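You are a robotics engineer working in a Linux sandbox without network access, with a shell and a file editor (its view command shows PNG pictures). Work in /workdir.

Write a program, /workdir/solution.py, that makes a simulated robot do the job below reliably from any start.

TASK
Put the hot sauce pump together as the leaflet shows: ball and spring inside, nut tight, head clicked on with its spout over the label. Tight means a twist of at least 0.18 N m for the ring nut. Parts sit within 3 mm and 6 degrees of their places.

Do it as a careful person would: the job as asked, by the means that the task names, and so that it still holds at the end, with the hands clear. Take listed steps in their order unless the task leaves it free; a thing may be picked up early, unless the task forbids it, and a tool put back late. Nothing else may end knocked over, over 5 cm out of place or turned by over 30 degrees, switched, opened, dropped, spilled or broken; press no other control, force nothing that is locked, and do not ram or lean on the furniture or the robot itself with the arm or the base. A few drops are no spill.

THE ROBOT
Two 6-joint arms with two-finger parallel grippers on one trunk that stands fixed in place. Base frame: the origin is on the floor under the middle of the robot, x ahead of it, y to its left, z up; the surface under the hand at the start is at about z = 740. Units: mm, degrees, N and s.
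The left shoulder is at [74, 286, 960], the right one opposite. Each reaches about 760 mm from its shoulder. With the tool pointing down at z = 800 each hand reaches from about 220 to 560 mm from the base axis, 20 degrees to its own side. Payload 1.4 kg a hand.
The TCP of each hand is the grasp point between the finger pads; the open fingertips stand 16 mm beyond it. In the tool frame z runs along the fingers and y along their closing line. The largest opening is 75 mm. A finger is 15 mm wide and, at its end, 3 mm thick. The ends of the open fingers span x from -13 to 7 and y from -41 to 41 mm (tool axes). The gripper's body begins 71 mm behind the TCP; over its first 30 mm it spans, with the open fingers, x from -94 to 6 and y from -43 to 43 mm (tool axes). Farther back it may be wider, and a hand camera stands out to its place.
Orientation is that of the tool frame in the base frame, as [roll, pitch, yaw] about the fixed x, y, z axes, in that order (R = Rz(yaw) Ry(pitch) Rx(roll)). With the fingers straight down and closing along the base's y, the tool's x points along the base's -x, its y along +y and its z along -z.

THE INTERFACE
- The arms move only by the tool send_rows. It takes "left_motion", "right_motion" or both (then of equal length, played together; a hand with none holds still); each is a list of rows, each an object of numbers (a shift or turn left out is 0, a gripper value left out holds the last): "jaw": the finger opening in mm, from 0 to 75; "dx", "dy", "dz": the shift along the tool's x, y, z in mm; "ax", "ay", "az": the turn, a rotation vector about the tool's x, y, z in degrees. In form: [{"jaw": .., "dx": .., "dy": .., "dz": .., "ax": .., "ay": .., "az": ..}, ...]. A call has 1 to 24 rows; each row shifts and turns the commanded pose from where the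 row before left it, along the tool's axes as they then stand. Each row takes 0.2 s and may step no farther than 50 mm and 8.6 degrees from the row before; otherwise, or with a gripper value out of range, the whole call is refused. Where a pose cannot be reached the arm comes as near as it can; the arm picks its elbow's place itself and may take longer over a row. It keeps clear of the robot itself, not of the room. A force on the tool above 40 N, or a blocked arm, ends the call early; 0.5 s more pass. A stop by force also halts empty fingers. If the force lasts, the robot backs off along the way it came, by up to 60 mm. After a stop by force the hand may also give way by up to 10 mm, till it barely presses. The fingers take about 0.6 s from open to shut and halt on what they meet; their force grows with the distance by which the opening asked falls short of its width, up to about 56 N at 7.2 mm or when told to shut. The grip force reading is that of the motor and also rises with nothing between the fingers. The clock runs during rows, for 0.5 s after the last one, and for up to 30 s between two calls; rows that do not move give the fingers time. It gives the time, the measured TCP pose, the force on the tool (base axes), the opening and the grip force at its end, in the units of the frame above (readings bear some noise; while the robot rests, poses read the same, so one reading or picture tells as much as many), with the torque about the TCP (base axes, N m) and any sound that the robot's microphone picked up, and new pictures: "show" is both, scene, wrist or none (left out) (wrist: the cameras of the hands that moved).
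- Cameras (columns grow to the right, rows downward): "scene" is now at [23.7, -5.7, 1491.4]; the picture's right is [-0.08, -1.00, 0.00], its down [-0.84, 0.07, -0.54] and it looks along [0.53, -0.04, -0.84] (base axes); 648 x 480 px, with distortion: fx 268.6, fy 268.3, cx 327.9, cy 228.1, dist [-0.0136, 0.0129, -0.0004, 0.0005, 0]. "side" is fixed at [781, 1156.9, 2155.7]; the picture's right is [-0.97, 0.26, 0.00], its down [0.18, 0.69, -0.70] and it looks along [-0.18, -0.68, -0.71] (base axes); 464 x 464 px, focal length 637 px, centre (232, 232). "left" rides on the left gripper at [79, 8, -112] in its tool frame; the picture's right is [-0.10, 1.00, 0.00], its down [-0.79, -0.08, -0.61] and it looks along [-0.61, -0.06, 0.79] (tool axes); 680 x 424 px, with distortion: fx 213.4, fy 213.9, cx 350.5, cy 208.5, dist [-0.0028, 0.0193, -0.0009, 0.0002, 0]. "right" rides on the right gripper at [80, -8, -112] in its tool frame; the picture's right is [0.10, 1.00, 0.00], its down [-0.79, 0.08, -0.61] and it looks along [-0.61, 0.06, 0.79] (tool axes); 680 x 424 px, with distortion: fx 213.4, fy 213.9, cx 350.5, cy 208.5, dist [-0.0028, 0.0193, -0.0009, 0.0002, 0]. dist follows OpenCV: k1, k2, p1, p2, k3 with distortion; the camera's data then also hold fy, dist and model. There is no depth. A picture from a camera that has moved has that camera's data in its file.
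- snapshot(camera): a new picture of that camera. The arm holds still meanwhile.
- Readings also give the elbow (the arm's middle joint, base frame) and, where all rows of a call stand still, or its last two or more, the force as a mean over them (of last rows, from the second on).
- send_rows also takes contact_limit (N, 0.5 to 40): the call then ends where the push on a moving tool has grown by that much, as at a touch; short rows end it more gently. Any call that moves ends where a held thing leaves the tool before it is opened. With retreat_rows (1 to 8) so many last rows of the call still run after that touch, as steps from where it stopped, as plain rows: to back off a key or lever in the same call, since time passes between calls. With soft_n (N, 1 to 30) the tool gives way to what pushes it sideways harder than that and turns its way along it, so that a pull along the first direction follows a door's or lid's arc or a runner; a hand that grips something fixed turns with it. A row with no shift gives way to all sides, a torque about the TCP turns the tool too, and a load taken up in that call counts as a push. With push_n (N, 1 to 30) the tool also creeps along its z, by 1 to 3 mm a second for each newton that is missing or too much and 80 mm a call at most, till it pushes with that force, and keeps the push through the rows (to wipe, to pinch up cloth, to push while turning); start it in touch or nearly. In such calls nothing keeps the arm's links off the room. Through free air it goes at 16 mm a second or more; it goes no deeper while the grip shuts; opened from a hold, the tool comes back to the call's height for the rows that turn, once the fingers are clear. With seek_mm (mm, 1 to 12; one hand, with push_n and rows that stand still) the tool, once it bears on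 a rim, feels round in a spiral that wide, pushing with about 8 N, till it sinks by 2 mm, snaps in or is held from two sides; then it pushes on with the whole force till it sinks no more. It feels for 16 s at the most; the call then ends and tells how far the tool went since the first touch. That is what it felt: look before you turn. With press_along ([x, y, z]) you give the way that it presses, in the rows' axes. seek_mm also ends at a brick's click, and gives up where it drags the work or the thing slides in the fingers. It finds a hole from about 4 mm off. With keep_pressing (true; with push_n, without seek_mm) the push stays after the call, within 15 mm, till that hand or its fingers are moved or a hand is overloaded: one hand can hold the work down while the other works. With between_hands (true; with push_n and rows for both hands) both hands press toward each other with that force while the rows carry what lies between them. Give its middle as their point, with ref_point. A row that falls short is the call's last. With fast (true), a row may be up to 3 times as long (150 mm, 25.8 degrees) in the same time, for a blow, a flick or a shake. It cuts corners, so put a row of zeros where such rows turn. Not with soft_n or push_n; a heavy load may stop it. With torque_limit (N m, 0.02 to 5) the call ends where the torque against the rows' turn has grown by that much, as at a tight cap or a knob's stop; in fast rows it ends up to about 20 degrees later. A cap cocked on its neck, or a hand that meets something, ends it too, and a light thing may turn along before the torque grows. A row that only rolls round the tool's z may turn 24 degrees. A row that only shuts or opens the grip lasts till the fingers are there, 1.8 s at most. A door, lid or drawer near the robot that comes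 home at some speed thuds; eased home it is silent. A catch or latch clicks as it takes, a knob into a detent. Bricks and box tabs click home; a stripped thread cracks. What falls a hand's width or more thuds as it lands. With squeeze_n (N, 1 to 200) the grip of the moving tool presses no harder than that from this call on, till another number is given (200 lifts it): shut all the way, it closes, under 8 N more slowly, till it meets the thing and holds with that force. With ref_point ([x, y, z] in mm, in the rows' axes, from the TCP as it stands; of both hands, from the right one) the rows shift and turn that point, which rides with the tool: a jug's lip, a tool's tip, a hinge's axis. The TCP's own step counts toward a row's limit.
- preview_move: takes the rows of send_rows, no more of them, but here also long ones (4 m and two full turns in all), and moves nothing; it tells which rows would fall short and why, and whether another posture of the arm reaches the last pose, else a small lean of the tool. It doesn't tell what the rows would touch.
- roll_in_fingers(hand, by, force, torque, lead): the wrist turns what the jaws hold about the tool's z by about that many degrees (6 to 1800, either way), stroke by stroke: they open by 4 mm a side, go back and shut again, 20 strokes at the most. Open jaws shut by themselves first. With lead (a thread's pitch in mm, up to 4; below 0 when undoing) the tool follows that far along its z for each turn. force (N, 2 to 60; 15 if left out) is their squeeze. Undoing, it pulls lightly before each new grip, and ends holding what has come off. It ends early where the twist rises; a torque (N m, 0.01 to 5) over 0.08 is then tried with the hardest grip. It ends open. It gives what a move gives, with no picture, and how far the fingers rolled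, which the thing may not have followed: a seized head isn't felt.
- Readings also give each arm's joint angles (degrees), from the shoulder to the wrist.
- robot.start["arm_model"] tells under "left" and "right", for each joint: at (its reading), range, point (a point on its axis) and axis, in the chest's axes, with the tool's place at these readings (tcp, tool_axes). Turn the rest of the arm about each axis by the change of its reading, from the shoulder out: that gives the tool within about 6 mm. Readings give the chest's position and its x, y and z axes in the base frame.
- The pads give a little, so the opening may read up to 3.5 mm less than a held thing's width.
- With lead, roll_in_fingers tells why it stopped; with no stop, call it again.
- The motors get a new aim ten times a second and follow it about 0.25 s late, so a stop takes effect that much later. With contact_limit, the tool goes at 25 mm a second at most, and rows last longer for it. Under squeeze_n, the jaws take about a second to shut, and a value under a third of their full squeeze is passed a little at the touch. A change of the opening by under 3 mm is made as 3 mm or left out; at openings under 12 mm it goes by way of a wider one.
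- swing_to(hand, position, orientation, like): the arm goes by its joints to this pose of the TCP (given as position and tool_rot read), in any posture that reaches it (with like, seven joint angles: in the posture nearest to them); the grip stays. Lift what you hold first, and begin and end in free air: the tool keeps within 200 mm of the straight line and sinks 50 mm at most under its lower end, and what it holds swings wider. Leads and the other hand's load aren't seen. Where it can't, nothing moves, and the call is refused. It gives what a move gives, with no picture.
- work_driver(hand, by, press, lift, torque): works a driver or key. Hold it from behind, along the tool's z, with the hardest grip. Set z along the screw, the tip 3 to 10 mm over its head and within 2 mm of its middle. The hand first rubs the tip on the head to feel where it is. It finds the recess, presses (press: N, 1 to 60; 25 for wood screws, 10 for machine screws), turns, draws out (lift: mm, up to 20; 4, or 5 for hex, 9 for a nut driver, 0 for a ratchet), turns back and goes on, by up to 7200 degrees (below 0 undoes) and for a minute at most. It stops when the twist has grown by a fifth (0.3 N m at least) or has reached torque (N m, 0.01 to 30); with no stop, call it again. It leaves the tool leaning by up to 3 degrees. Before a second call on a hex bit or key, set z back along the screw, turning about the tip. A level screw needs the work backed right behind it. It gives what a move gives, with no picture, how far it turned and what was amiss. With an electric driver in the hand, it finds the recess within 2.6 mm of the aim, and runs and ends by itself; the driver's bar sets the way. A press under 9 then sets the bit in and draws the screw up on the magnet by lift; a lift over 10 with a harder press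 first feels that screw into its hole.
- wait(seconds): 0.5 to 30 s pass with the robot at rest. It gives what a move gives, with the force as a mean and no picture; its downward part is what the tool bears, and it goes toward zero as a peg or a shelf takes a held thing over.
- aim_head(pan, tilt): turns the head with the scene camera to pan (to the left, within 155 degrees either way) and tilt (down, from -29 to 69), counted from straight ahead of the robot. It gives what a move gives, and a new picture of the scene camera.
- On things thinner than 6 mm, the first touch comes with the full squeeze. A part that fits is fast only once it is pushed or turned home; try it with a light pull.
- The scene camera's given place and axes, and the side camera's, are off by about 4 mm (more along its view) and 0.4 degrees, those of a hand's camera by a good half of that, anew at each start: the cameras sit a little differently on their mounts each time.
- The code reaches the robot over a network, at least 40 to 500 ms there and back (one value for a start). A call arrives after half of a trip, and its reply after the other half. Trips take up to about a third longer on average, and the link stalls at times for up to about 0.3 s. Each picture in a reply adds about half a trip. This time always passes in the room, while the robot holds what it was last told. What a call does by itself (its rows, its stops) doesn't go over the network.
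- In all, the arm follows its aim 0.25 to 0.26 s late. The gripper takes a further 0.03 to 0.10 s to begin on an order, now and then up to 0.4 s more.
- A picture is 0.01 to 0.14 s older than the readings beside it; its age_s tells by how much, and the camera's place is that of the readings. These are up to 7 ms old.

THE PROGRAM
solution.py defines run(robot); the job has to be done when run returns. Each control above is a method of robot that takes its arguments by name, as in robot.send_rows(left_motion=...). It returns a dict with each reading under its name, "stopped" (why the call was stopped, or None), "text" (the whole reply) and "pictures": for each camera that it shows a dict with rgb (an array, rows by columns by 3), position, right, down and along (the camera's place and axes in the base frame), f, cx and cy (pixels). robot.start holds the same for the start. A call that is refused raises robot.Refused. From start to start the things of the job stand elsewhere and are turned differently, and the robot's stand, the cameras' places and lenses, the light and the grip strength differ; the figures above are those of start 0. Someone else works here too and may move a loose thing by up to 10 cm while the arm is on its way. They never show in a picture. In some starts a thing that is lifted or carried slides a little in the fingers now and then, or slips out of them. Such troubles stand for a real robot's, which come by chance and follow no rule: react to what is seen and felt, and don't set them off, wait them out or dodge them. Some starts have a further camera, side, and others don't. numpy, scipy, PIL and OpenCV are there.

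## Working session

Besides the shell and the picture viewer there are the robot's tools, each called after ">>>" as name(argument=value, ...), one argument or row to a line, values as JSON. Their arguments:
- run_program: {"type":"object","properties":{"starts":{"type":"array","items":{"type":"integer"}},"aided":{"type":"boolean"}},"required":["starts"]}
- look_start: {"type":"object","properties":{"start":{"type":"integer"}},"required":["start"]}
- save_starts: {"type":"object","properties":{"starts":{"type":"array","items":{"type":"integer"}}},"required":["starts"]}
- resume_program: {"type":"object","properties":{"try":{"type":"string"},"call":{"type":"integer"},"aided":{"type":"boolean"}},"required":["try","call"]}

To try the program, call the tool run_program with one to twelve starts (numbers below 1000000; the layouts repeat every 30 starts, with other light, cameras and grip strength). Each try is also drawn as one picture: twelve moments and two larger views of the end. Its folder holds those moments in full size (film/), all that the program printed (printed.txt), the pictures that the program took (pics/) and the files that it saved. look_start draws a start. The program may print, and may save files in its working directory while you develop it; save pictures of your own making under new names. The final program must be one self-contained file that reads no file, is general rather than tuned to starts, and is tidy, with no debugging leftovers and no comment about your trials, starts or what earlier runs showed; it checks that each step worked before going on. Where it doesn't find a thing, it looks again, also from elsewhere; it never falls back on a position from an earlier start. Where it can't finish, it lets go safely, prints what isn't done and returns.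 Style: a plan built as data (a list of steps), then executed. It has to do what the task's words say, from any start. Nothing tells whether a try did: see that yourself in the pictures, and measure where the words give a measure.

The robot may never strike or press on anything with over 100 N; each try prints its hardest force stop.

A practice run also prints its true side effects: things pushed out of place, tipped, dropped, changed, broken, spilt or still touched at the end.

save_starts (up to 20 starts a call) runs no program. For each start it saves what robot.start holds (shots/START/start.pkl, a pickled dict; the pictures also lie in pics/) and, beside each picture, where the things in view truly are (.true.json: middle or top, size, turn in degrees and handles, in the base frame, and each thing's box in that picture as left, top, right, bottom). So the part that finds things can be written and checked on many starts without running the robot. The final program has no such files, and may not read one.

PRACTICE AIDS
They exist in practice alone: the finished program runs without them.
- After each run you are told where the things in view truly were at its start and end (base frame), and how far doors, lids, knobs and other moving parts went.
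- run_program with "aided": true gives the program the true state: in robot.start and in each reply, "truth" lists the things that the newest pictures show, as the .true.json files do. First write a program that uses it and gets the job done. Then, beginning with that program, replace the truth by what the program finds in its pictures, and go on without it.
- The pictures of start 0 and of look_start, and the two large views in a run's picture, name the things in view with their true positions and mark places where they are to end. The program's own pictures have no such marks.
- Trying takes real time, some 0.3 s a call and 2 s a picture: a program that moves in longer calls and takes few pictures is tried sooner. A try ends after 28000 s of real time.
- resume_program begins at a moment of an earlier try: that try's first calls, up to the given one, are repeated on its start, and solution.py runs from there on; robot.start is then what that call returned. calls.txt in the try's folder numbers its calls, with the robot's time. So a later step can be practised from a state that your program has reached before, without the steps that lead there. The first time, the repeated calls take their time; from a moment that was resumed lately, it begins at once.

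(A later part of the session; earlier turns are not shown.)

View /workdir/v/leaf.png

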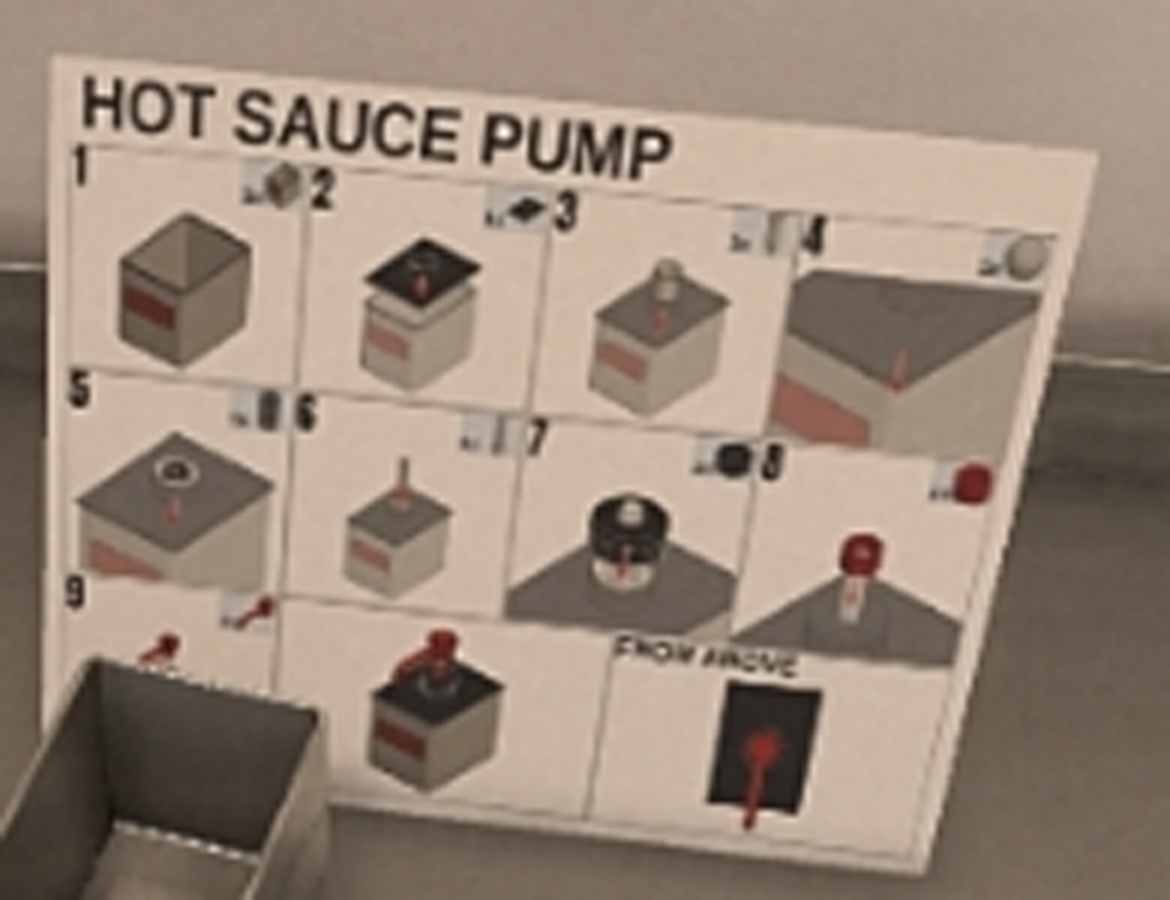

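View /workdir/v/g1.png

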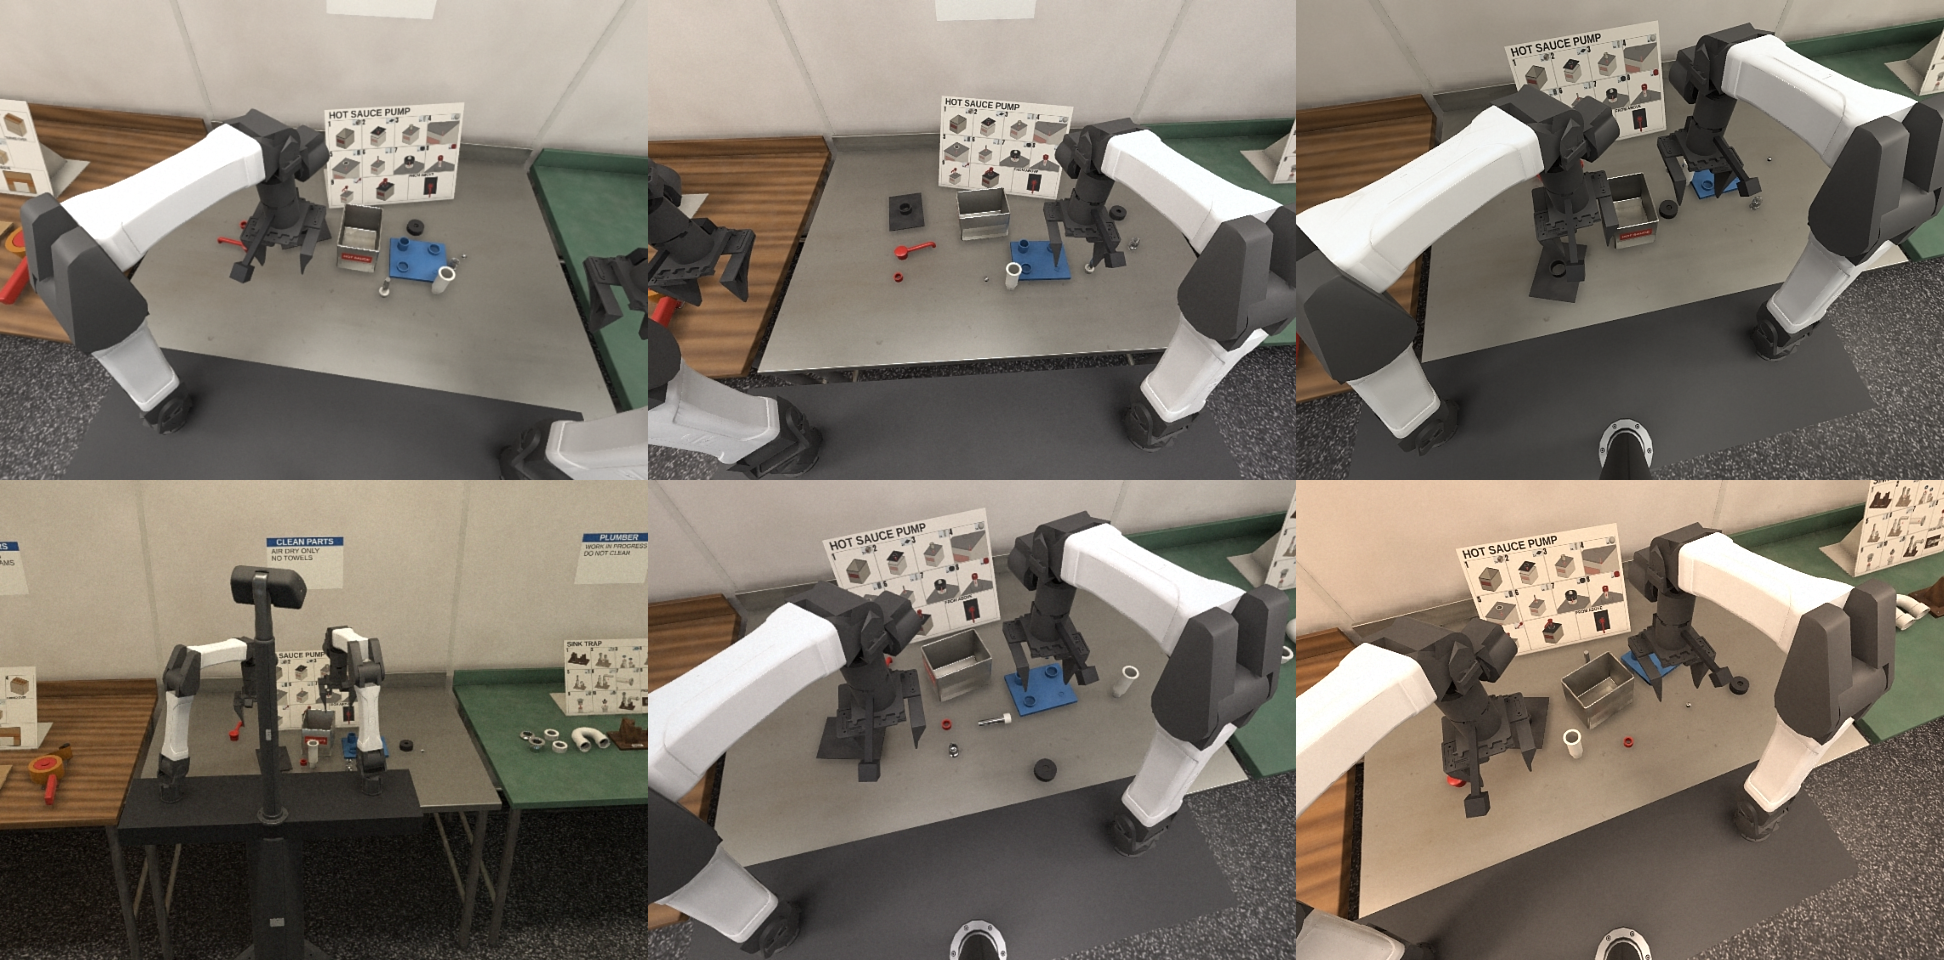

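```bash
cd /workdir; cat > solution.py <<'E'
import numpy as np, time, os, sys, pickle
from scipy.spatial.transform import Rotation as Rot
def pose(r,h):
    return np.array(r[h+'_position']), Rot.from_euler('xyz',r[h+'_tool_rot'],degrees=True).as_matrix()
def run(robot):
    print(os.getcwd(), os.cpu_count())
    r=robot.start
    print(r.keys()); print(r.get('truth'))
    def sh(tag,r,h='right'):
        print(tag,r['clock'],r[h+'_position'],r[h+'_tool_rot'],r[h+'_wrist_force'],r[h+'_moment'],r[h+'_width'],r[h+'_grip_force'],r[h+'_joint angles'],r['stopped'])
    sh('start',r)
    t=time.time()
    r=robot.send_rows(right_motion=[{'dz':0}]); sh('zero',r); print(r['text']); print(time.time()-t)
    for i in range(3):
        r=robot.send_rows(right_motion=[{'dz':0}]); sh('zero',r)
    r=robot.send_rows(right_motion=[{'dx':-25}]*4); sh('fwd100',r)
    r=robot.wait(seconds=1); sh('wait',r)
    r=robot.send_rows(right_motion=[{'dz':0}]); sh('zero',r)
    r=robot.send_rows(right_motion=[{'dz':25}]*4); sh('down100',r)
    r=robot.send_rows(right_motion=[{'dz':0}]); sh('zero',r)
    for i in range(8):
        r=robot.send_rows(right_motion=[{'dy':1}]); sh('y+1',r)
    for i in range(12):
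        r=robot.send_rows(right_motion=[{'dy':-1}]); sh('y-1',r)
    for i in range(12):
        r=robot.send_rows(right_motion=[{'dz':-1}]); sh('up1',r)
    for i in range(12):
        r=robot.send_rows(right_motion=[{'dz':1}]); sh('dn1',r)
    for i in range(12):
        r=robot.send_rows(right_motion=[{'dx':1}]); sh('x+1',r)
    for i in range(12):
        r=robot.send_rows(right_motion=[{'dx':-1}]); sh('x-1',r)
    t=time.time()
    r=robot.snapshot(camera='right'); print(r['text'],r.keys(),r.get('truth'),time.time()-t)
    r=robot.preview_move(right_motion=[{'dx':-300}]); print(r)
    r=robot.preview_move(right_motion=[{'dx':-30}]); print(r)
E
```

```text
(no output)
```

>>> run_program(
  starts=[1],
  aided=true,
)

```text
start 1: the program ran to its end; ended at 62 s after 80 calls; force stops 0; side effects: none; picture: runs/004_start1/film.png
truly, at the start (base frame, mm): steel sauce jar middle [563.0, 145.0, 796.0], turned 80.0 degrees; pump lid middle [330.0, 175.0, 755.0], turned 68.0 degrees; pump barrel middle [550.0, -292.0, 792.0], turned -46.0 degrees; valve ball middle [554.0, 13.0, 747.0], turned 7.0 degrees; pump spring middle [341.0, -180.0, 760.0], turned 57.0 degrees; pump plunger middle [435.0, -34.0, 780.0], turned -130.0 degrees; portion collar middle [446.0, 368.0, 747.0], turned 43.0 degrees; ring nut middle [336.0, 7.0, 750.0], turned 133.0 degrees; spout head middle [575.0, 380.0, 754.0], turned -68.0 degrees; drying board middle [470.0, -180.0, 762.0], turned -90.0 degrees
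truly, at the end (base frame, mm): steel sauce jar middle [563.0, 145.0, 796.0], turned 80.0 degrees; pump lid middle [330.0, 175.0, 755.0], turned 68.0 degrees; pump barrel middle [550.0, -292.0, 792.0], turned -46.0 degrees; valve ball middle [554.0, 13.0, 747.0], turned 7.0 degrees; pump spring middle [341.0, -180.0, 760.0], turned 57.0 degrees; pump plunger middle [435.0, -34.0, 780.0], turned -130.0 degrees; portion collar middle [446.0, 368.0, 747.0], turned 43.0 degrees; ring nut middle [336.0, 7.0, 750.0], turned 133.0 degrees; spout head middle [575.0, 380.0, 754.0], turned -68.0 degrees; drying board middle [470.0, -180.0, 762.0], turned -90.0 degrees; wall flange middle [515.0, -805.0, 748.0], turned -90.0 degrees
e': [435.0, -34.0, 780.0], 'size': [26.0, 26.0, 81.0], 'yaw': -130.0, 'tilt': 0, 'foot_top_z': [740.0, 821.0]}, {'name': 'portion collar', 'centre': [446.0, 368.0, 747.0], 'size': [24.0, 24.0, 14.0], 'yaw': 43.0, 'tilt': 0, 'foot_top_z': [740.0, 754.0]}, {'name': 'ring nut', 'centre': [336.0, 7.0, 750.0], 'size': [50.0, 50.0, 21.0], 'yaw': 133.0, 'tilt': 0, 'foot_top_z': [740.0, 761.0]}, {'name': 'spout head', 'centre': [575.0, 380.0, 754.0], 'size': [38.0, 123.0, 29.0], 'yaw': -68.0, 'tilt': 0, 'foot_top_z': [740.0, 769.0]}, {'name': 'drying board', 'centre': [470.0, -180.0, 762.0], 'size': [160.0, 130.0, 44.0], 'yaw': -90.0, 'tilt': 0, 'foot_top_z': [740.0, 784.0]}, {'name': 'wall flange', 'centre': [515.0, -805.0, 748.0], 'size': [58.0, 58.0, 16.0], 'yaw': -90.0, 'tilt': 0, 'foot_top_z': [740.0, 756.0]}], 'pictures': {}}
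{'stopped': None, 'text': 'every row is in reach', 'every row is in reach': '', 'truth': [{'name': 'steel sauce jar', 'centre': [563.0, 145.0, 796.0], 'size': [110.0, 150.0, 113.0], 'yaw': 80.0, 'tilt': 0, 'foot_top_z': [740.0, 853.0]}, {'name': 'pump lid', 'centre': [330.0, 175.0, 755.0], 'size': [112.0, 152.0, 30.0], 'yaw': 68.0, 'tilt': 0, 'foot_top_z': [740.0, 770.0]}, {'name': 'pump barrel', 'centre': [550.0, -292.0, 792.0], 'size': [39.0, 39.0, 104.0], 'yaw': -46.0, 'tilt': 0, 'foot_top_z': [740.0, 844.0]}, {'name': 'valve ball', 'centre': [554.0, 13.0, 747.0], 'size': [14.0, 14.0, 14.0], 'yaw': 7.0, 'tilt': 0, 'foot_top_z': [740.0, 754.0]}, {'name': 'pump spring', 'centre': [341.0, -180.0, 760.0], 'size': [24.0, 23.0, 40.0], 'yaw': 57.0, 'tilt': 0, 'foot_top_z': [740.0, 780.0]}, {'name': 'pump plunger', 'centre': [435.0, -34.0, 780.0], 'size': [26.0, 26.0, 81.0], 'yaw': -130.0, 'tilt': 0, 'foot_top_z': [740.0, 821.0]}, {'name': 'portion collar', 'centre': [446.0, 368.0, 747.0], 'size': [24.0, 24.0, 14.0], 'yaw': 43.0, 'tilt': 0, 'foot_top_z': [740.0, 754.0]}, {'name': 'ring nut', 'centre': [336.0, 7.0, 750.0], 'size': [50.0, 50.0, 21.0], 'yaw': 133.0, 'tilt': 0, 'foot_top_z': [740.0, 761.0]}, {'name': 'spout head', 'centre': [575.0, 380.0, 754.0], 'size': [38.0, 123.0, 29.0], 'yaw': -68.0, 'tilt': 0, 'foot_top_z': [740.0, 769.0]}, {'name': 'drying board', 'centre': [470.0, -180.0, 762.0], 'size': [160.0, 130.0, 44.0], 'yaw': -90.0, 'tilt': 0, 'foot_top_z': [740.0, 784.0]}, {'name': 'wall flange', 'centre': [515.0, -805.0, 748.0], 'size': [58.0, 58.0, 16.0], 'yaw': -90.0, 'tilt': 0, 'foot_top_z': [740.0, 756.0]}], 'pictures': {}}
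```

```bash
cd /workdir; ls -R runs/004_start1 | head -40; cut -c1-260 runs/004_start1/printed.txt | head -130; head -5 runs/004_start1/calls.txt | cut -c1-300
```

```text
runs/004_start1:
calls.txt
film
film.png
pics
printed.txt
solution.py

runs/004_start1/film:
00_0s.png
01_6s.png
02_11s.png
03_17s.png
04_22s.png
05_28s.png
06_39s.png
07_44s.png
08_50s.png
09_55s.png
10_61s.png
11_62s.png

runs/004_start1/pics:
000_left.json
000_left.png
000_right.json
000_right.png
000_scene.json
000_scene.png
089_right.json
089_right.png
/workdir/runs/004_start1 2
dict_keys(['stopped', 'text', 'clock', 'left_position', 'left_tool_rot', 'left_wrist_force', 'left_moment', 'left_width', 'left_grip_force', 'left_joint angles', 'left_elbow', 'right_position', 'right_tool_rot', 'right_wrist_force', 'right_moment', 'right_widt
[{'name': 'steel sauce jar', 'centre': [563.0, 145.0, 796.0], 'size': [110.0, 150.0, 113.0], 'yaw': 80.0, 'tilt': 0, 'foot_top_z': [740.0, 853.0]}, {'name': 'pump lid', 'centre': [330.0, 175.0, 755.0], 'size': [112.0, 152.0, 30.0], 'yaw': 68.0, 'tilt': 0, 'foo
start 0.0 [286.4, -420.6, 991.7] [-180.0, -0.9, 179.3] [0.1, 0.2, 0.3] [0.0, -0.03, -0.01] 75.1 0.1 [-24.0, 6.0, 0.0, 95.8, 79.1, 90.3, -23.2] None
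zero 0.8 [286.4, -420.5, 991.7] [-180.0, -0.9, 179.3] [-0.8, 0.7, -0.3] [0.0, -0.03, 0.03] 75.1 0.3 [-24.0, 6.0, 0.0, 95.8, 79.1, 90.3, -23.2] None
clock: 0.8
left_position: [315.8, 239.6, 993.8]
left_tool_rot: [179.6, 0.2, 179.8]
left_wrist_force: [0.4, 0.2, 0.2]
left_mean force: [0.0, -0.17, -0.04]
left_moment: [-0.01, 0.0, -0.01]
left_width: 75.1
left_grip_force: 0.0
left_joint angles: [11.7, 7.3, 0.0, 93.7, 79.0, 90.5, 11.4]
left_elbow: [112.0, 289.1, 1222.0]
right_position: [286.4, -420.5, 991.7]
right_tool_rot: [-180.0, -0.9, 179.3]
right_wrist_force: [-0.8, 0.7, -0.3]
right_mean force: [0.01, 0.06, -0.12]
right_moment: [0.0, -0.03, 0.03]
right_width: 75.1
right_grip_force: 0.3
right_joint angles: [-24.0, 6.0, 0.0, 95.8, 79.1, 90.3, -23.2]
right_elbow: [103.9, -318.7, 1223.1]
right joints allow a turn about the tool's z of: [150.0, -90.0]
chest position: [0.1, -0.0, 960.0]
chest axes: [[1.0, 0.0, 0.0], [0.0, 1.0, 0.0], [0.0, 0.0, 1.0]]
head pan, tilt: [7.5, 60.5]
0.3561375141143799
zero 1.6 [286.4, -420.5, 991.7] [-180.0, -0.9, 179.3] [0.7, 0.0, -0.4] [-0.01, -0.02, 0.01] 75.1 0.1 [-24.0, 6.0, 0.0, 95.8, 79.1, 90.3, -23.2] None
zero 2.3 [286.4, -420.5, 991.7] [-180.0, -0.9, 179.3] [-0.2, 0.7, -0.1] [-0.01, 0.02, -0.02] 75.1 0.1 [-24.0, 6.0, 0.0, 95.8, 79.1, 90.3, -23.2] None
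zero 3.1 [286.4, -420.5, 991.7] [-180.0, -0.9, 179.3] [-0.4, 0.6, 0.9] [0.01, -0.02, 0.02] 75.1 0.0 [-24.0, 6.0, 0.0, 95.8, 79.1, 90.3, -23.2] None
fwd100 4.5 [387.0, -424.3, 989.6] [-179.6, 0.3, -180.0] [-2.3, 0.6, -1.3] [-0.03, -0.02, 0.01] 75.1 0.3 [-18.4, 26.9, 0.0, 68.9, 83.7, 90.3, -18.4] None
wait 6.1 [383.8, -422.7, 990.8] [-179.9, -0.5, 179.8] [-4.9, 1.6, -3.5] [0.03, -0.05, 0.08] 75.1 0.1 [-18.4, 27.0, 0.0, 68.7, 84.7, 90.3, -18.1] None
zero 6.8 [383.8, -422.7, 990.9] [-179.9, -0.4, 179.8] [-4.2, 0.6, -1.5] [0.0, -0.07, 0.03] 75.1 0.0 [-18.4, 27.0, 0.0, 68.7, 84.7, 90.3, -18.1] None
down100 8.2 [381.1, -422.5, 898.9] [179.9, -1.2, 179.8] [-0.4, -0.6, 1.3] [0.03, 0.04, 0.04] 75.1 0.0 [-18.4, 28.0, 0.0, 88.3, 64.8, 90.3, -18.2] None
zero 9.0 [386.2, -424.2, 897.6] [-179.7, -0.1, 179.7] [0.1, -0.9, 1.4] [0.04, 0.01, 0.06] 75.1 0.0 [-18.4, 28.0, 0.0, 88.3, 63.6, 90.3, -18.2] None
y+1 9.8 [385.8, -423.9, 897.3] [-179.8, -0.1, 179.8] [0.8, -0.7, 1.9] [0.04, 0.01, 0.05] 75.1 0.1 [-18.4, 28.0, 0.0, 88.4, 63.6, 90.3, -18.2] None
y+1 10.6 [385.9, -423.2, 897.2] [-179.8, -0.1, 179.6] [1.0, -1.2, 1.1] [-0.02, 0.03, 0.0] 75.1 0.1 [-18.4, 28.1, 0.0, 88.5, 63.5, 90.3, -18.0] None
y+1 11.3 [386.1, -422.8, 896.9] [-179.8, -0.1, 179.6] [0.6, -0.7, 1.3] [0.03, 0.02, -0.02] 75.1 0.0 [-18.3, 28.1, 0.0, 88.5, 63.5, 90.3, -17.9] None
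y+1 12.1 [386.4, -420.8, 896.6] [-179.8, -0.2, 179.6] [0.7, -1.5, 1.5] [0.03, 0.06, 0.02] 75.1 0.1 [-18.0, 28.1, 0.0, 88.6, 63.4, 90.3, -17.7] None
y+1 12.9 [385.0, -420.4, 895.6] [-179.9, -0.4, 179.6] [1.3, -2.4, 1.2] [0.0, 0.02, 0.05] 75.1 0.0 [-18.0, 28.1, 0.0, 88.9, 63.4, 90.3, -17.6] None
y+1 13.7 [384.8, -418.3, 894.6] [-179.9, -0.5, 179.6] [0.7, -1.3, 1.5] [0.01, 0.04, 0.06] 75.1 0.1 [-17.7, 28.0, 0.0, 89.1, 63.3, 90.3, -17.3] None
y+1 14.5 [385.2, -416.7, 894.6] [-179.9, -0.6, 179.6] [0.5, -0.1, 1.5] [0.0, 0.01, 0.05] 75.1 0.1 [-17.5, 28.1, 0.0, 89.2, 63.3, 90.2, -17.1] None
y+1 15.2 [385.2, -416.6, 894.5] [-179.9, -0.6, 179.6] [1.5, -0.5, 0.9] [0.01, 0.04, 0.04] 75.1 0.0 [-17.5, 28.1, 0.0, 89.2, 63.3, 90.2, -17.1] None
y-1 16.0 [385.1, -416.6, 894.5] [-179.9, -0.6, 179.6] [0.9, -0.8, 1.0] [-0.02, 0.02, 0.04] 75.1 0.1 [-17.5, 28.1, 0.0, 89.2, 63.3, 90.2, -17.1] None
y-1 16.8 [385.1, -416.6, 894.4] [-179.9, -0.6, 179.6] [0.6, -1.3, 0.8] [0.01, 0.03, 0.02] 75.1 0.1 [-17.5, 28.1, 0.0, 89.2, 63.3, 90.2, -17.1] None
y-1 17.6 [385.0, -416.7, 894.3] [-179.9, -0.6, 179.6] [-0.3, 0.1, 0.4] [-0.02, 0.0, 0.07] 75.1 0.0 [-17.5, 28.1, 0.0, 89.2, 63.3, 90.3, -17.1] None
y-1 18.4 [385.2, -417.5, 894.1] [-179.9, -0.5, 179.5] [-1.0, 0.3, 0.5] [0.01, 0.04, -0.01] 75.1 0.1 [-17.6, 28.1, 0.0, 89.2, 63.2, 90.3, -17.1] None
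y-1 19.1 [384.6, -418.3, 894.3] [-179.9, -0.6, 179.4] [0.0, -0.7, -0.1] [-0.01, 0.01, 0.0] 75.1 0.2 [-17.8, 28.1, 0.0, 89.2, 63.2, 90.3, -17.2] None
y-1 19.9 [384.4, -418.7, 894.3] [-179.9, -0.6, 179.3] [-1.7, -0.1, -0.6] [-0.02, 0.01, 0.0] 75.1 0.0 [-17.8, 28.1, 0.0, 89.2, 63.2, 90.3, -17.2] None
y-1 20.7 [384.4, -418.8, 894.2] [-179.9, -0.6, 179.3] [-2.3, 0.8, 1.0] [0.02, 0.01, 0.02] 75.1 0.1 [-17.8, 28.1, 0.0, 89.2, 63.2, 90.3, -17.2] None
y-1 21.5 [384.4, -419.3, 894.2] [-179.9, -0.6, 179.3] [-2.2, 0.8, 0.6] [0.02, 0.0, -0.03] 75.1 0.0 [-17.9, 28.1, 0.0, 89.2, 63.2, 90.3, -17.2] None
y-1 22.3 [384.3, -419.6, 894.2] [-179.9, -0.6, 179.2] [-2.2, 1.2, -0.6] [0.01, -0.02, 0.0] 75.1 0.1 [-18.0, 28.1, 0.0, 89.2, 63.2, 90.3, -17.2] None
y-1 23.0 [383.6, -421.2, 893.9] [-179.9, -0.6, 179.0] [-2.0, 1.5, 0.4] [0.03, -0.01, -0.03] 75.1 0.0 [-18.2, 28.1, 0.0, 89.2, 63.2, 90.3, -17.2] None
y-1 23.8 [383.7, -421.3, 893.9] [-179.9, -0.6, 179.0] [-1.4, 1.7, -1.0] [0.0, 0.04, -0.02] 75.1 0.0 [-18.2, 28.1, 0.0, 89.2, 63.2, 90.3, -17.2] None
y-1 24.6 [383.6, -422.6, 894.0] [-179.9, -0.6, 178.9] [-1.9, 0.3, -0.3] [-0.01, 0.02, -0.07] 75.1 0.0 [-18.4, 28.1, 0.0, 89.2, 63.2, 90.3, -17.3] None
up1 25.4 [383.5, -422.6, 894.0] [-179.9, -0.6, 178.9] [-2.4, 1.9, -0.1] [0.08, 0.02, -0.02] 75.1 0.1 [-18.4, 28.1, 0.0, 89.1, 63.3, 90.3, -17.3] None
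up1 26.1 [383.4, -422.6, 894.1] [-179.9, -0.6, 178.9] [-2.4, 2.4, -1.2] [-0.04, -0.03, -0.04] 75.1 0.0 [-18.4, 28.1, 0.0, 89.1, 63.3, 90.3, -17.3] None
up1 26.9 [383.3, -422.7, 894.2] [-179.9, -0.7, 178.9] [-3.7, 2.3, -1.0] [0.01, -0.04, -0.01] 75.1 0.1 [-18.5, 28.1, 0.0, 89.1, 63.4, 90.3, -17.3] None
up1 27.7 [384.7, -422.9, 895.9] [-179.8, -0.4, 178.9] [-3.9, 1.0, -0.2] [0.0, -0.04, 0.0] 75.1 0.1 [-18.5, 28.2, 0.0, 88.6, 63.5, 90.3, -17.3] None
up1 28.5 [384.2, -422.8, 896.1] [-179.9, -0.5, 178.9] [-3.2, 2.4, -0.6] [-0.04, -0.04, -0.05] 75.1 0.1 [-18.5, 28.2, 0.0, 88.6, 63.7, 90.3, -17.3] None
up1 29.3 [383.4, -422.8, 896.3] [-179.9, -0.7, 178.9] [-3.6, 2.2, -0.4] [0.0, -0.01, -0.04] 75.1 0.1 [-18.5, 28.1, 0.0, 88.6, 63.9, 90.3, -17.3] None
up1 30.1 [383.7, -423.0, 897.6] [-179.9, -0.7, 178.9] [-3.5, 1.3, 0.0] [0.01, -0.05, -0.07] 75.1 0.1 [-18.5, 28.2, 0.0, 88.3, 64.2, 90.3, -17.4] None
up1 30.8 [383.9, -422.8, 898.5] [-179.9, -0.7, 178.9] [-3.1, 1.8, -1.0] [0.01, 0.01, -0.04] 75.1 0.0 [-18.5, 28.2, 0.0, 88.1, 64.4, 90.3, -17.4] None
up1 31.6 [383.7, -422.9, 899.2] [180.0, -0.8, 178.9] [-2.5, 2.1, -1.3] [-0.03, -0.04, -0.07] 75.1 0.0 [-18.5, 28.2, 0.0, 88.0, 64.6, 90.3, -17.4] None
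up1 32.4 [383.5, -422.9, 899.6] [180.0, -0.8, 178.9] [-2.9, 0.6, -0.7] [-0.01, -0.03, -0.05] 75.1 0.1 [-18.5, 28.2, 0.0, 87.9, 64.8, 90.3, -17.4] None
up1 33.2 [383.6, -422.8, 900.3] [180.0, -0.9, 178.9] [-2.7, 1.0, -1.5] [0.01, -0.07, -0.05] 75.1 0.0 [-18.5, 28.2, 0.0, 87.7, 65.0, 90.3, -17.4] None
up1 34.0 [383.5, -422.8, 900.4] [180.0, -0.9, 178.9] [-1.9, 1.8, -0.6] [0.0, -0.05, -0.05] 75.1 0.0 [-18.5, 28.2, 0.0, 87.6, 65.0, 90.3, -17.4] None
dn1 34.7 [383.6, -423.0, 900.4] [180.0, -0.8, 178.9] [-2.4, 0.9, -1.3] [-0.03, -0.05, -0.06] 75.1 0.2 [-18.5, 28.2, 0.0, 87.6, 65.0, 90.3, -17.4] None
dn1 35.5 [383.9, -423.0, 900.3] [180.0, -0.8, 178.9] [-1.5, 1.0, 0.1] [0.0, -0.02, -0.01] 75.1 0.0 [-18.5, 28.2, 0.0, 87.6, 65.0, 90.3, -17.4] None
dn1 36.3 [384.0, -423.0, 900.3] [180.0, -0.8, 178.9] [-2.0, 0.6, 0.7] [0.01, 0.0, -0.06] 75.1 0.0 [-18.5, 28.2, 0.0, 87.6, 64.9, 90.3, -17.4] None
dn1 37.1 [384.1, -423.2, 900.2] [180.0, -0.8, 178.9] [-1.7, 1.2, 0.3] [0.02, 0.01, -0.04] 75.1 0.1 [-18.5, 28.2, 0.0, 87.6, 64.9, 90.3, -17.4] None
dn1 37.8 [384.1, -423.1, 900.2] [180.0, -0.7, 178.9] [-1.6, 1.2, 1.3] [0.03, 0.02, -0.03] 75.1 0.1 [-18.5, 28.2, 0.0, 87.6, 64.9, 90.3, -17.4] None
dn1 38.6 [384.1, -423.5, 900.4] [-179.9, -0.7, 178.9] [-0.1, 0.9, 0.7] [-0.01, 0.05, -0.03] 75.1 0.0 [-18.5, 28.2, 0.0, 87.6, 64.9, 90.3, -17.4] None
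dn1 39.4 [384.5, -423.6, 900.2] [-179.9, -0.6, 178.9] [-0.4, 0.5, 0.3] [0.02, 0.04, -0.05] 75.1 0.0 [-18.5, 28.2, 0.0, 87.6, 64.7, 90.3, -17.4] None
dn1 40.2 [385.1, -423.8, 900.0] [-179.9, -0.5, 178.9] [-0.3, 1.2, 1.5] [0.05, 0.03, -0.02] 75.1 0.0 [-18.5, 28.2, 0.0, 87.6, 64.6, 90.3, -17.4] None
dn1 41.0 [385.9, -424.1, 899.8] [-179.8, -0.3, 178.9] [-0.1, 1.3, 1.7] [-0.01, 0.05, -0.04] 75.1 0.1 [-18.6, 28.2, 0.0, 87.7, 64.3, 90.3, -17.4] None
dn1 41.7 [386.3, -424.2, 899.6] [-179.8, -0.2, 178.9] [1.2, -1.2, 1.3] [-0.02, 0.03, -0.03] 75.1 0.1 [-18.6, 28.2, 0.0, 87.7, 64.2, 90.3, -17.4] None
dn1 42.5 [387.1, -424.5, 899.2] [-179.7, 0.0, 178.9] [-0.6, 0.8, 1.5] [-0.03, 0.02, -0.06] 75.1 0.1 [-18.6, 28.2, 0.0, 87.7, 64.0, 90.3, -17.4] None
dn1 43.3 [387.3, -424.6, 898.3] [-179.7, 0.0, 178.9] [-0.1, 0.5, 1.5] [0.01, 0.01, -0.01] 75.1 0.1 [-18.6, 28.2, 0.0, 87.9, 63.8, 90.3, -17.5] None
x+1 44.1 [385.8, -424.4, 897.0] [-179.8, -0.1, 178.9] [0.7, 0.2, 1.5] [0.04, 0.01, -0.04] 75.1 0.1 [-18.6, 28.2, 0.0, 88.2, 63.6, 90.3, -17.5] None
x+1 44.8 [385.6, -424.1, 896.5] [-179.8, -0.2, 178.9] [1.4, 0.4, 2.2] [-0.03, 0.02, -0.01] 75.1 0.1 [-18.6, 28.2, 0.0, 88.4, 63.6, 90.3, -17.5] None
x+1 45.6 [382.8, -424.1, 894.1] [-179.9, -0.7, 178.9] [0.8, -0.2, 0.1] [0.0, 0.05, -0.02] 75.1 0.1 [-18.7, 28.2, 0.0, 89.0, 63.4, 90.3, -17.6] None
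x+1 46.4 [382.7, -424.1, 894.1] [-179.9, -0.7, 178.9] [0.9, 0.5, 1.3] [-0.01, 0.02, -0.03] 75.1 0.0 [-18.7, 28.2, 0.0, 89.0, 63.4, 90.3, -17.6] None
x+1 47.2 [380.3, -423.7, 892.3] [179.9, -1.1, 178.9] [3.0, 0.6, 0.4] [-0.01, 0.02, -0.05] 75.1 0.1 [-18.7, 28.2, 0.0, 89.5, 63.3, 90.3, -17.6] None
x+1 48.0 [379.8, -423.9, 891.4] [179.9, -1.1, 178.9] [2.2, -0.5, 0.2] [0.04, 0.02, -0.04] 75.1 0.0 [-18.8, 28.2, 0.0, 89.8, 63.1, 90.3, -17.7] None
x+1 48.7 [379.0, -423.7, 890.3] [179.9, -1.2, 178.9] [2.4, -0.7, 0.6] [-0.02, 0.0, -0.04] 75.1 0.1 [-18.8, 28.2, 0.0, 90.1, 62.9, 90.3, -17.8] None
x+1 49.5 [377.4, -423.2, 888.9] [179.8, -1.5, 178.9] [3.3, -0.5, -0.1] [0.04, 0.05, -0.04] 75.1 0.1 [-18.8, 28.1, 0.0, 90.5, 62.9, 90.3, -17.8] None
x+1 50.3 [376.5, -423.2, 888.0] [179.8, -1.6, 179.0] [3.2, -0.6, 0.3] [0.02, 0.02, -0.04] 75.1 0.0 [-18.9, 28.1, 0.0, 90.8, 62.7, 90.3, -17.8] None
x+1 51.1 [375.5, -423.0, 886.9] [179.7, -1.8, 179.0] [3.4, -1.2, 0.8] [0.01, 0.01, -0.01] 75.1 0.0 [-18.9, 28.1, 0.0, 91.0, 62.6, 90.3, -17.9] None
x+1 51.9 [373.8, -422.7, 885.9] [179.6, -2.0, 179.0] [3.5, 0.6, 0.1] [-0.01, 0.01, -0.02] 75.1 0.1 [-18.9, 28.1, 0.0, 91.4, 62.5, 90.3, -17.9] None
x+1 52.6 [373.5, -423.6, 885.7] [179.6, -2.0, 179.0] [3.7, -0.1, 0.3] [-0.04, 0.03, -0.07] 75.1 0.1 [-19.0, 28.1, 0.0, 91.5, 62.5, 90.3, -18.0] None
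x-1 53.4 [372.4, -422.7, 884.9] [179.6, -2.2, 179.0] [3.2, -0.3, -0.7] [0.0, 0.02, -0.04] 75.1 0.1 [-19.0, 28.1, 0.0, 91.7, 62.4, 90.3, -18.0] None
x-1 54.2 [372.4, -422.7, 884.9] [179.6, -2.2, 179.0] [1.6, 0.9, 0.7] [0.01, 0.03, -0.07] 75.1 0.1 [-19.0, 28.1, 0.0, 91.7, 62.4, 90.3, -18.0] None
x-1 55.0 [372.4, -422.7, 884.9] [179.6, -2.2, 179.0] [1.2, 0.0, -1.0] [-0.02, 0.0, -0.06] 75.1 0.0 [-19.0, 28.1, 0.0, 91.7, 62.4, 90.3, -18.0] None
x-1 55.8 [372.5, -422.6, 884.9] [179.6, -2.2, 179.0] [0.3, 0.6, -0.4] [0.02, 0.02, -0.02] 75.1 0.1 [-19.0, 28.1, 0.0, 91.7, 62.4, 90.3, -18.0] None
x-1 56.5 [372.6, -422.7, 885.1] [179.6, -2.2, 179.0] [-1.4, -0.3, -1.1] [-0.01, -0.05, 0.02] 75.1 0.1 [-19.0, 28.1, 0.0, 91.6, 62.5, 90.3, -18.0] None
x-1 57.3 [374.8, -423.7, 886.2] [179.7, -1.8, 179.0] [-1.9, 0.8, -0.6] [-0.02, 0.01, -0.03] 75.1 0.0 [-19.0, 28.1, 0.0, 91.2, 62.5, 90.3, -18.0] None
x-1 58.1 [376.3, -423.9, 887.1] [179.8, -1.6, 179.0] [-2.2, 0.8, -0.7] [-0.01, -0.03, -0.02] 75.1 0.1 [-19.0, 28.1, 0.0, 90.9, 62.5, 90.3, -18.0] None
x-1 58.9 [377.0, -424.1, 887.6] [179.8, -1.4, 179.0] [-2.5, 0.8, -0.8] [-0.01, -0.01, -0.02] 75.1 0.1 [-19.0, 28.1, 0.0, 90.8, 62.5, 90.3, -18.0] None
x-1 59.6 [377.4, -423.9, 887.8] [179.8, -1.4, 179.1] [-2.9, 0.7, -1.4] [-0.02, -0.02, 0.02] 75.1 0.1 [-18.9, 28.1, 0.0, 90.7, 62.5, 90.3, -18.0] None
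x-1 60.5 [380.1, -424.8, 889.7] [180.0, -0.9, 179.1] [-2.7, 1.5, -0.6] [0.0, -0.03, -0.01] 75.1 0.0 [-18.9, 28.2, 0.0, 90.2, 62.5, 90.3, -18.0] None
x-1 61.3 [381.4, -425.3, 891.0] [-179.9, -0.7, 179.1] [-3.1, 1.1, 0.0] [0.01, -0.02, -0.03] 75.1 0.1 [-18.9, 28.2, 0.0, 89.8, 62.6, 90.3, -18.0] None
x-1 62.1 [383.1, -425.4, 892.4] [-179.9, -0.5, 179.1] [-4.4, 1.0, -0.1] [-0.03, 0.0, -0.02] 75.1 0.0 [-18.8, 28.2, 0.0, 89.4, 62.8, 90.3, -18.0] None
taken dict_keys(['stopped', 'text', 'taken', 'truth', 'pictures']) [{'name': 'steel sauce jar', 'centre': [563.0, 145.0, 796.0], 'size': [110.0, 150.0, 113.0], 'yaw': 80.0, 'tilt': 0, 'foot_top_z': [740.0, 853.0]}, {'name': 'pump lid', 'centre': [330.0, 175.0,
{'stopped': None, 'text': 'right hand would fall short: row 1 (row 1: joint 4 at its end (1 is at the shoulder); short by 187.0 mm and 0.0 degrees; no clear posture reaches the last pose from here)', 'right hand would fall short': 'row 1 (row 1: joint 4 at its
{'stopped': None, 'text': 'every row is in reach', 'every row is in reach': '', 'truth': [{'name': 'steel sauce jar', 'centre': [563.0, 145.0, 796.0], 'size': [110.0, 150.0, 113.0], 'yaw': 80.0, 'tilt': 0, 'foot_top_z': [740.0, 853.0]}, {'name': 'pump lid', 'c
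1 0.8 s send_rows
2 1.6 s send_rows
3 2.3 s send_rows
4 3.1 s send_rows
5 4.5 s send_rows
```

```bash
cd /workdir; mkdir -p dev; cat > dev/x0.py <<'E'
import numpy as np, time, os, sys, pickle, math
from scipy.spatial.transform import Rotation as Rot
def T_of(p,R):
    T=np.eye(4);T[:3,:3]=R;T[:3,3]=p;return T
def read(r,h):
    return T_of(r[h+'_position'], Rot.from_euler('xyz',r[h+'_tool_rot'],degrees=True).as_matrix())
def Rz(a): return Rot.from_euler('z',a,degrees=True).as_matrix()
def Ry(a): return Rot.from_euler('y',a,degrees=True).as_matrix()
def Rx(a): return Rot.from_euler('x',a,degrees=True).as_matrix()
DOWN=np.diag([-1.,1,-1])
def orient(head,tilt,roll=0): return Rz(head)@Ry(-tilt)@DOWN@Rz(roll)
BASE={'left':np.array([60,300.]),'right':np.array([60,-300.])}
def az(h,p): return math.degrees(math.atan2(p[1]-BASE[h][1],p[0]-BASE[h][0]))
class Rig:
    def __init__(s,robot):
        s.r=robot; s.last=robot.start; s.cmd={h:read(robot.start,h) for h in BASE}; s.log=[]
    def rec(s,tag,r,**k):
        d={a:b for a,b in r.items() if a!='text'}; d['tag']=tag; d['cmd']={h:s.cmd[h].copy() for h in BASE}; d.update(k); s.log.append(d)
        if 'clock' in r: s.last=r
        return r
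    def rows(s,h,Ts,jaw=None,**k):
        r=None
        for i in range(0,len(Ts),24):
            rows=[];c=s.cmd[h]
            for T in Ts[i:i+24]:
                d=np.linalg.inv(c)@T; v=Rot.from_matrix(d[:3,:3]).as_rotvec(degrees=True)
                row=dict(zip(('dx','dy','dz','ax','ay','az'),map(float,[*d[:3,3],*v])))
                if jaw is not None: row['jaw']=jaw
                rows.append(row); c=T
            s.cmd[h]=c
            kk=dict(k)
            if i+24<len(Ts): kk.pop('show',None)
            r=s.rec('rows',s.r.send_rows(**{h+'_motion':rows},**kk),hand=h)
            if r['stopped']: print('STOP',r['stopped']); break
        return r
    def go(s,h,T,step=30,astep=6,hold=0,**k):
        c=s.cmd[h]; v=Rot.from_matrix(c[:3,:3].T@T[:3,:3]).as_rotvec()
        n=max(1,math.ceil(max(np.linalg.norm(T[:3,3]-c[:3,3])/step,np.degrees(np.linalg.norm(v))/astep)))
        return s.rows(h,[T_of(c[:3,3]+(T[:3,3]-c[:3,3])*i/n,c[:3,:3]@Rot.from_rotvec(v*i/n).as_matrix()) for i in range(1,n+1)]+[T]*hold,**k)
    def swing(s,h,T):
        r=s.r.swing_to(hand=h,position=[float(x) for x in T[:3,3]],orientation=[float(x) for x in Rot.from_matrix(T[:3,:3]).as_euler('xyz',degrees=True)])
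        s.cmd[h]=T.copy(); return s.rec('swing',r,hand=h)
    def save(s): pickle.dump(s.log,open('log.pkl','wb'))
    def sh(s,tag,h):
        r=s.last; d=np.linalg.inv(s.cmd[h])@read(r,h)
        print(tag,r['clock'],r[h+'_position'],'err',np.round(read(r,h)[:3,3]-s.cmd[h][:3,3],1),np.round(Rot.from_matrix(d[:3,:3]).as_rotvec(degrees=True),1),'F',r[h+'_wrist_force'],r[h+'_moment'],'w',r[h+'_width'],r[h+'_grip_force'],r[h+'_joint angles'],r['stopped'])
def thing(r,n):
    return next(t for t in r['truth'] if t['name']==n)
E
cat dev/x0.py > solution.py; cat >> solution.py <<'E'
def run(robot):
    g=Rig(robot); st=robot.start
    try:
        for h,names in (('left',['pump lid','spout head','portion collar','ring nut']),('right',['pump spring','pump barrel','pump plunger'])):
            for n in names:
                t=thing(st,n); p=np.array(t['centre']); a=az(h,p)
                far=np.linalg.norm(p[:2]-BASE[h])>470
                for k,(tilt,roll,dz) in enumerate(((0,0,22),(0,55,22),(20,0,25))):
                    if far: tilt+=15
                    R=orient(a,tilt,roll)
                    q=np.array([p[0],p[1],t['foot_top_z'][1]+dz])+R@[22,0,0]
                    if k==0:
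                        c=g.cmd[h].copy(); c[2,3]=900; g.go(h,c)
                        g.go(h,T_of([q[0],q[1],900],R))
                    g.go(h,T_of(q,R),hold=3,show='wrist'); g.sh(n,h)
            c=g.cmd[h].copy(); c[2,3]=920; g.go(h,c)
            g.go(h,T_of([250,400*(1 if h=='left' else -1),980],orient(0,0)))
    finally: g.save()
E
```

```text
(no output)
```

>>> run_program(
  starts=[1],
  aided=true,
)

```text
start 1: the program ran to its end; ended at 94 s after 39 calls; force stops 0; side effects: none; picture: runs/005_start1/film.png
truly, at the start (base frame, mm): steel sauce jar middle [563.0, 145.0, 796.0], turned 80.0 degrees; pump lid middle [330.0, 175.0, 755.0], turned 68.0 degrees; pump barrel middle [550.0, -292.0, 792.0], turned -46.0 degrees; valve ball middle [554.0, 13.0, 747.0], turned 7.0 degrees; pump spring middle [341.0, -180.0, 760.0], turned 57.0 degrees; pump plunger middle [435.0, -34.0, 780.0], turned -130.0 degrees; portion collar middle [446.0, 368.0, 747.0], turned 43.0 degrees; ring nut middle [336.0, 7.0, 750.0], turned 133.0 degrees; spout head middle [575.0, 380.0, 754.0], turned -68.0 degrees; drying board middle [470.0, -180.0, 762.0], turned -90.0 degrees
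truly, at the end (base frame, mm): steel sauce jar middle [563.0, 145.0, 796.0], turned 80.0 degrees; pump lid middle [330.0, 175.0, 755.0], turned 68.0 degrees; pump barrel middle [550.0, -292.0, 792.0], turned -46.0 degrees; valve ball middle [554.0, 13.0, 747.0], turned 7.0 degrees; pump spring middle [341.0, -180.0, 760.0], turned 57.0 degrees; pump plunger middle [435.0, -34.0, 780.0], turned -130.0 degrees; portion collar middle [446.0, 368.0, 747.0], turned 43.0 degrees; ring nut middle [336.0, 7.0, 750.0], turned 133.0 degrees; spout head middle [596.0, 363.0, 754.0], turned -41.0 degrees; drying board middle [470.0, -180.0, 762.0], turned -90.0 degrees
] [-0.03, 0.02, -0.02] w 75.1 0.1 [-9.8, 41.9, 0.0, 93.6, 43.7, 89.7, -0.4] None
portion collar 32.7 [429.1, 383.4, 774.7] err [-1.3 -0.2 -1.3] [ 0.6  0.2 -1. ] F [2.2, -0.1, -1.1] [-0.06, 0.03, 0.03] w 75.1 0.1 [-7.6, 42.2, 0.0, 95.5, 42.9, 89.7, -51.7] None
portion collar 36.0 [422.3, 360.1, 764.8] err [-3.3 -4.3 -6.7] [0.7 1.7 1.1] F [2.6, 0.8, -0.6] [-0.01, 0.0, -0.07] w 75.1 0.0 [-9.6, 31.1, 0.0, 118.0, 12.6, 89.5, -0.7] None
ring nut 42.5 [320.6, 22.6, 788.8] err [-0.3 -0.4  5.8] [-0.3 -0.5 -0.3] F [-1.0, 0.8, 0.8] [0.0, -0.01, 0.0] w 75.1 0.1 [46.9, 43.6, 0.0, 89.1, 46.9, 90.3, 0.5] None
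ring nut 45.8 [341.6, 31.1, 781.2] err [ 1.1  2.6 -1.8] [ 0.4  0.7 -0.8] F [1.9, -1.6, 0.6] [0.09, -0.02, 0.03] w 75.1 0.0 [48.9, 43.6, 0.0, 91.3, 45.9, 90.3, -52.0] None
ring nut 49.0 [317.8, 22.5, 771.8] err [-4.   0.5 -6.7] [0.5 1.8 1. ] F [2.4, -2.6, -1.0] [0.03, 0.05, -0.01] w 75.1 0.2 [47.1, 31.9, 0.0, 114.4, 15.6, 89.7, -0.7] None
pump spring 59.3 [322.8, -186.9, 808.3] err [2.  1.7 6.3] [-0.2 -0.7 -0.5] F [0.5, 0.0, 1.3] [0.01, 0.02, 0.03] w 75.1 0.0 [23.2, 23.7, 0.0, 117.3, 38.2, 89.8, -0.4] None
pump spring 62.5 [321.1, -167.8, 800.8] err [-1.2  0.6 -1.2] [ 0.4  0.6 -1. ] F [2.1, 1.2, -0.6] [-0.04, -0.01, 0.04] w 75.1 0.1 [20.0, 23.9, 0.0, 119.5, 37.3, 89.8, 50.9] None
pump spring 65.8 [322.0, -190.5, 795.5] err [ 0.  -2.4 -2. ] [0.5 1.  1.1] F [3.3, 1.1, -0.9] [-0.03, 0.03, -0.07] w 75.1 0.1 [22.8, 11.5, 0.0, 138.4, 11.2, 90.4, 0.8] None
pump barrel 70.9 [530.9, -291.0, 869.6] err [2.1 1.3 9.3] [-0.5 -0.9 -0.5] F [0.9, 0.7, 2.1] [-0.01, 0.03, 0.0] w 75.1 0.1 [1.0, 42.6, 0.0, 70.6, 50.9, 89.6, -0.5] None
pump barrel 74.2 [536.6, -272.5, 857.1] err [-0.9  1.7 -5.6] [ 0.9  0.7 -0.8] F [4.4, -0.6, 0.3] [-0.01, 0.05, 0.01] w 75.1 0.0 [-1.1, 42.6, 0.0, 74.3, 49.2, 89.5, 52.3] None
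pump barrel 77.4 [530.2, -295.8, 846.8] err [-1.8 -3.5 -9.6] [0.5 1.7 1. ] F [3.4, 0.6, -0.7] [-0.01, 0.05, -0.1] w 75.1 0.0 [0.5, 29.9, 0.0, 101.5, 15.2, 90.3, 0.7] None
pump plunger 82.6 [418.8, -45.1, 853.3] err [ 1.7  1.6 10.3] [ 0.2 -0.8  0.1] F [1.3, 1.3, 1.9] [-0.04, 0.05, 0.01] w 75.1 0.1 [35.5, 52.7, 0.0, 56.9, 69.6, 90.2, 0.1] None
pump plunger 85.8 [411.1, -27.3, 833.9] err [-3.2 -0.7 -9.1] [ 1.4  0.9 -0.9] F [4.0, 3.8, -0.9] [-0.05, -0.01, 0.03] w 75.1 0.1 [33.4, 52.5, 0.0, 62.1, 67.1, 90.2, 52.2] None
pump plunger 89.0 [418.8, -49.8, 830.3] err [ 0.7 -3.8 -8.2] [0.7 1.6 1.3] F [3.5, 3.1, -0.5] [-0.01, -0.02, -0.05] w 75.1 0.0 [35.0, 35.5, 0.0, 92.4, 33.8, 90.6, 1.0] None
```

```bash
cd /workdir; cat > dev/mos.py <<'E'
import sys,glob,cv2,numpy as np
# mos.py out cols scale crop(x0,y0,x1,y1|-) files...
out,cols,sc,crop=sys.argv[1],int(sys.argv[2]),float(sys.argv[3]),sys.argv[4]
ims=[]
for f in sys.argv[5:]:
    i=cv2.imread(f)
    if crop!='-':
        x0,y0,x1,y1=map(int,crop.split(',')); i=i[y0:y1,x0:x1]
    i=cv2.resize(i,None,fx=sc,fy=sc,interpolation=cv2.INTER_CUBIC if sc>1 else cv2.INTER_AREA)
    cv2.putText(i,f.split('/')[-1][:-4],(3,14),0,.5,(0,255,255),1); ims.append(i)
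H=max(i.shape[0] for i in ims);W=max(i.shape[1] for i in ims)
ims=[np.pad(i,((0,H-i.shape[0]),(0,W-i.shape[1]),(0,0))) for i in ims]
while len(ims)%cols: ims.append(np.zeros_like(ims[0]))
cv2.imwrite(out,np.vstack([np.hstack(ims[i:i+cols]) for i in range(0,len(ims),cols)]))
E
ls runs/005_start1/pics/*.png | wc -l; F=$(ls runs/005_start1/pics/*.png | grep -v 000_); python3 dev/mos.py v/a.png 3 1 - $(echo "$F" | head -9);  python3 dev/mos.py v/b.png 3 1 - $(echo "$F" | tail -12)
```

```text
24
```

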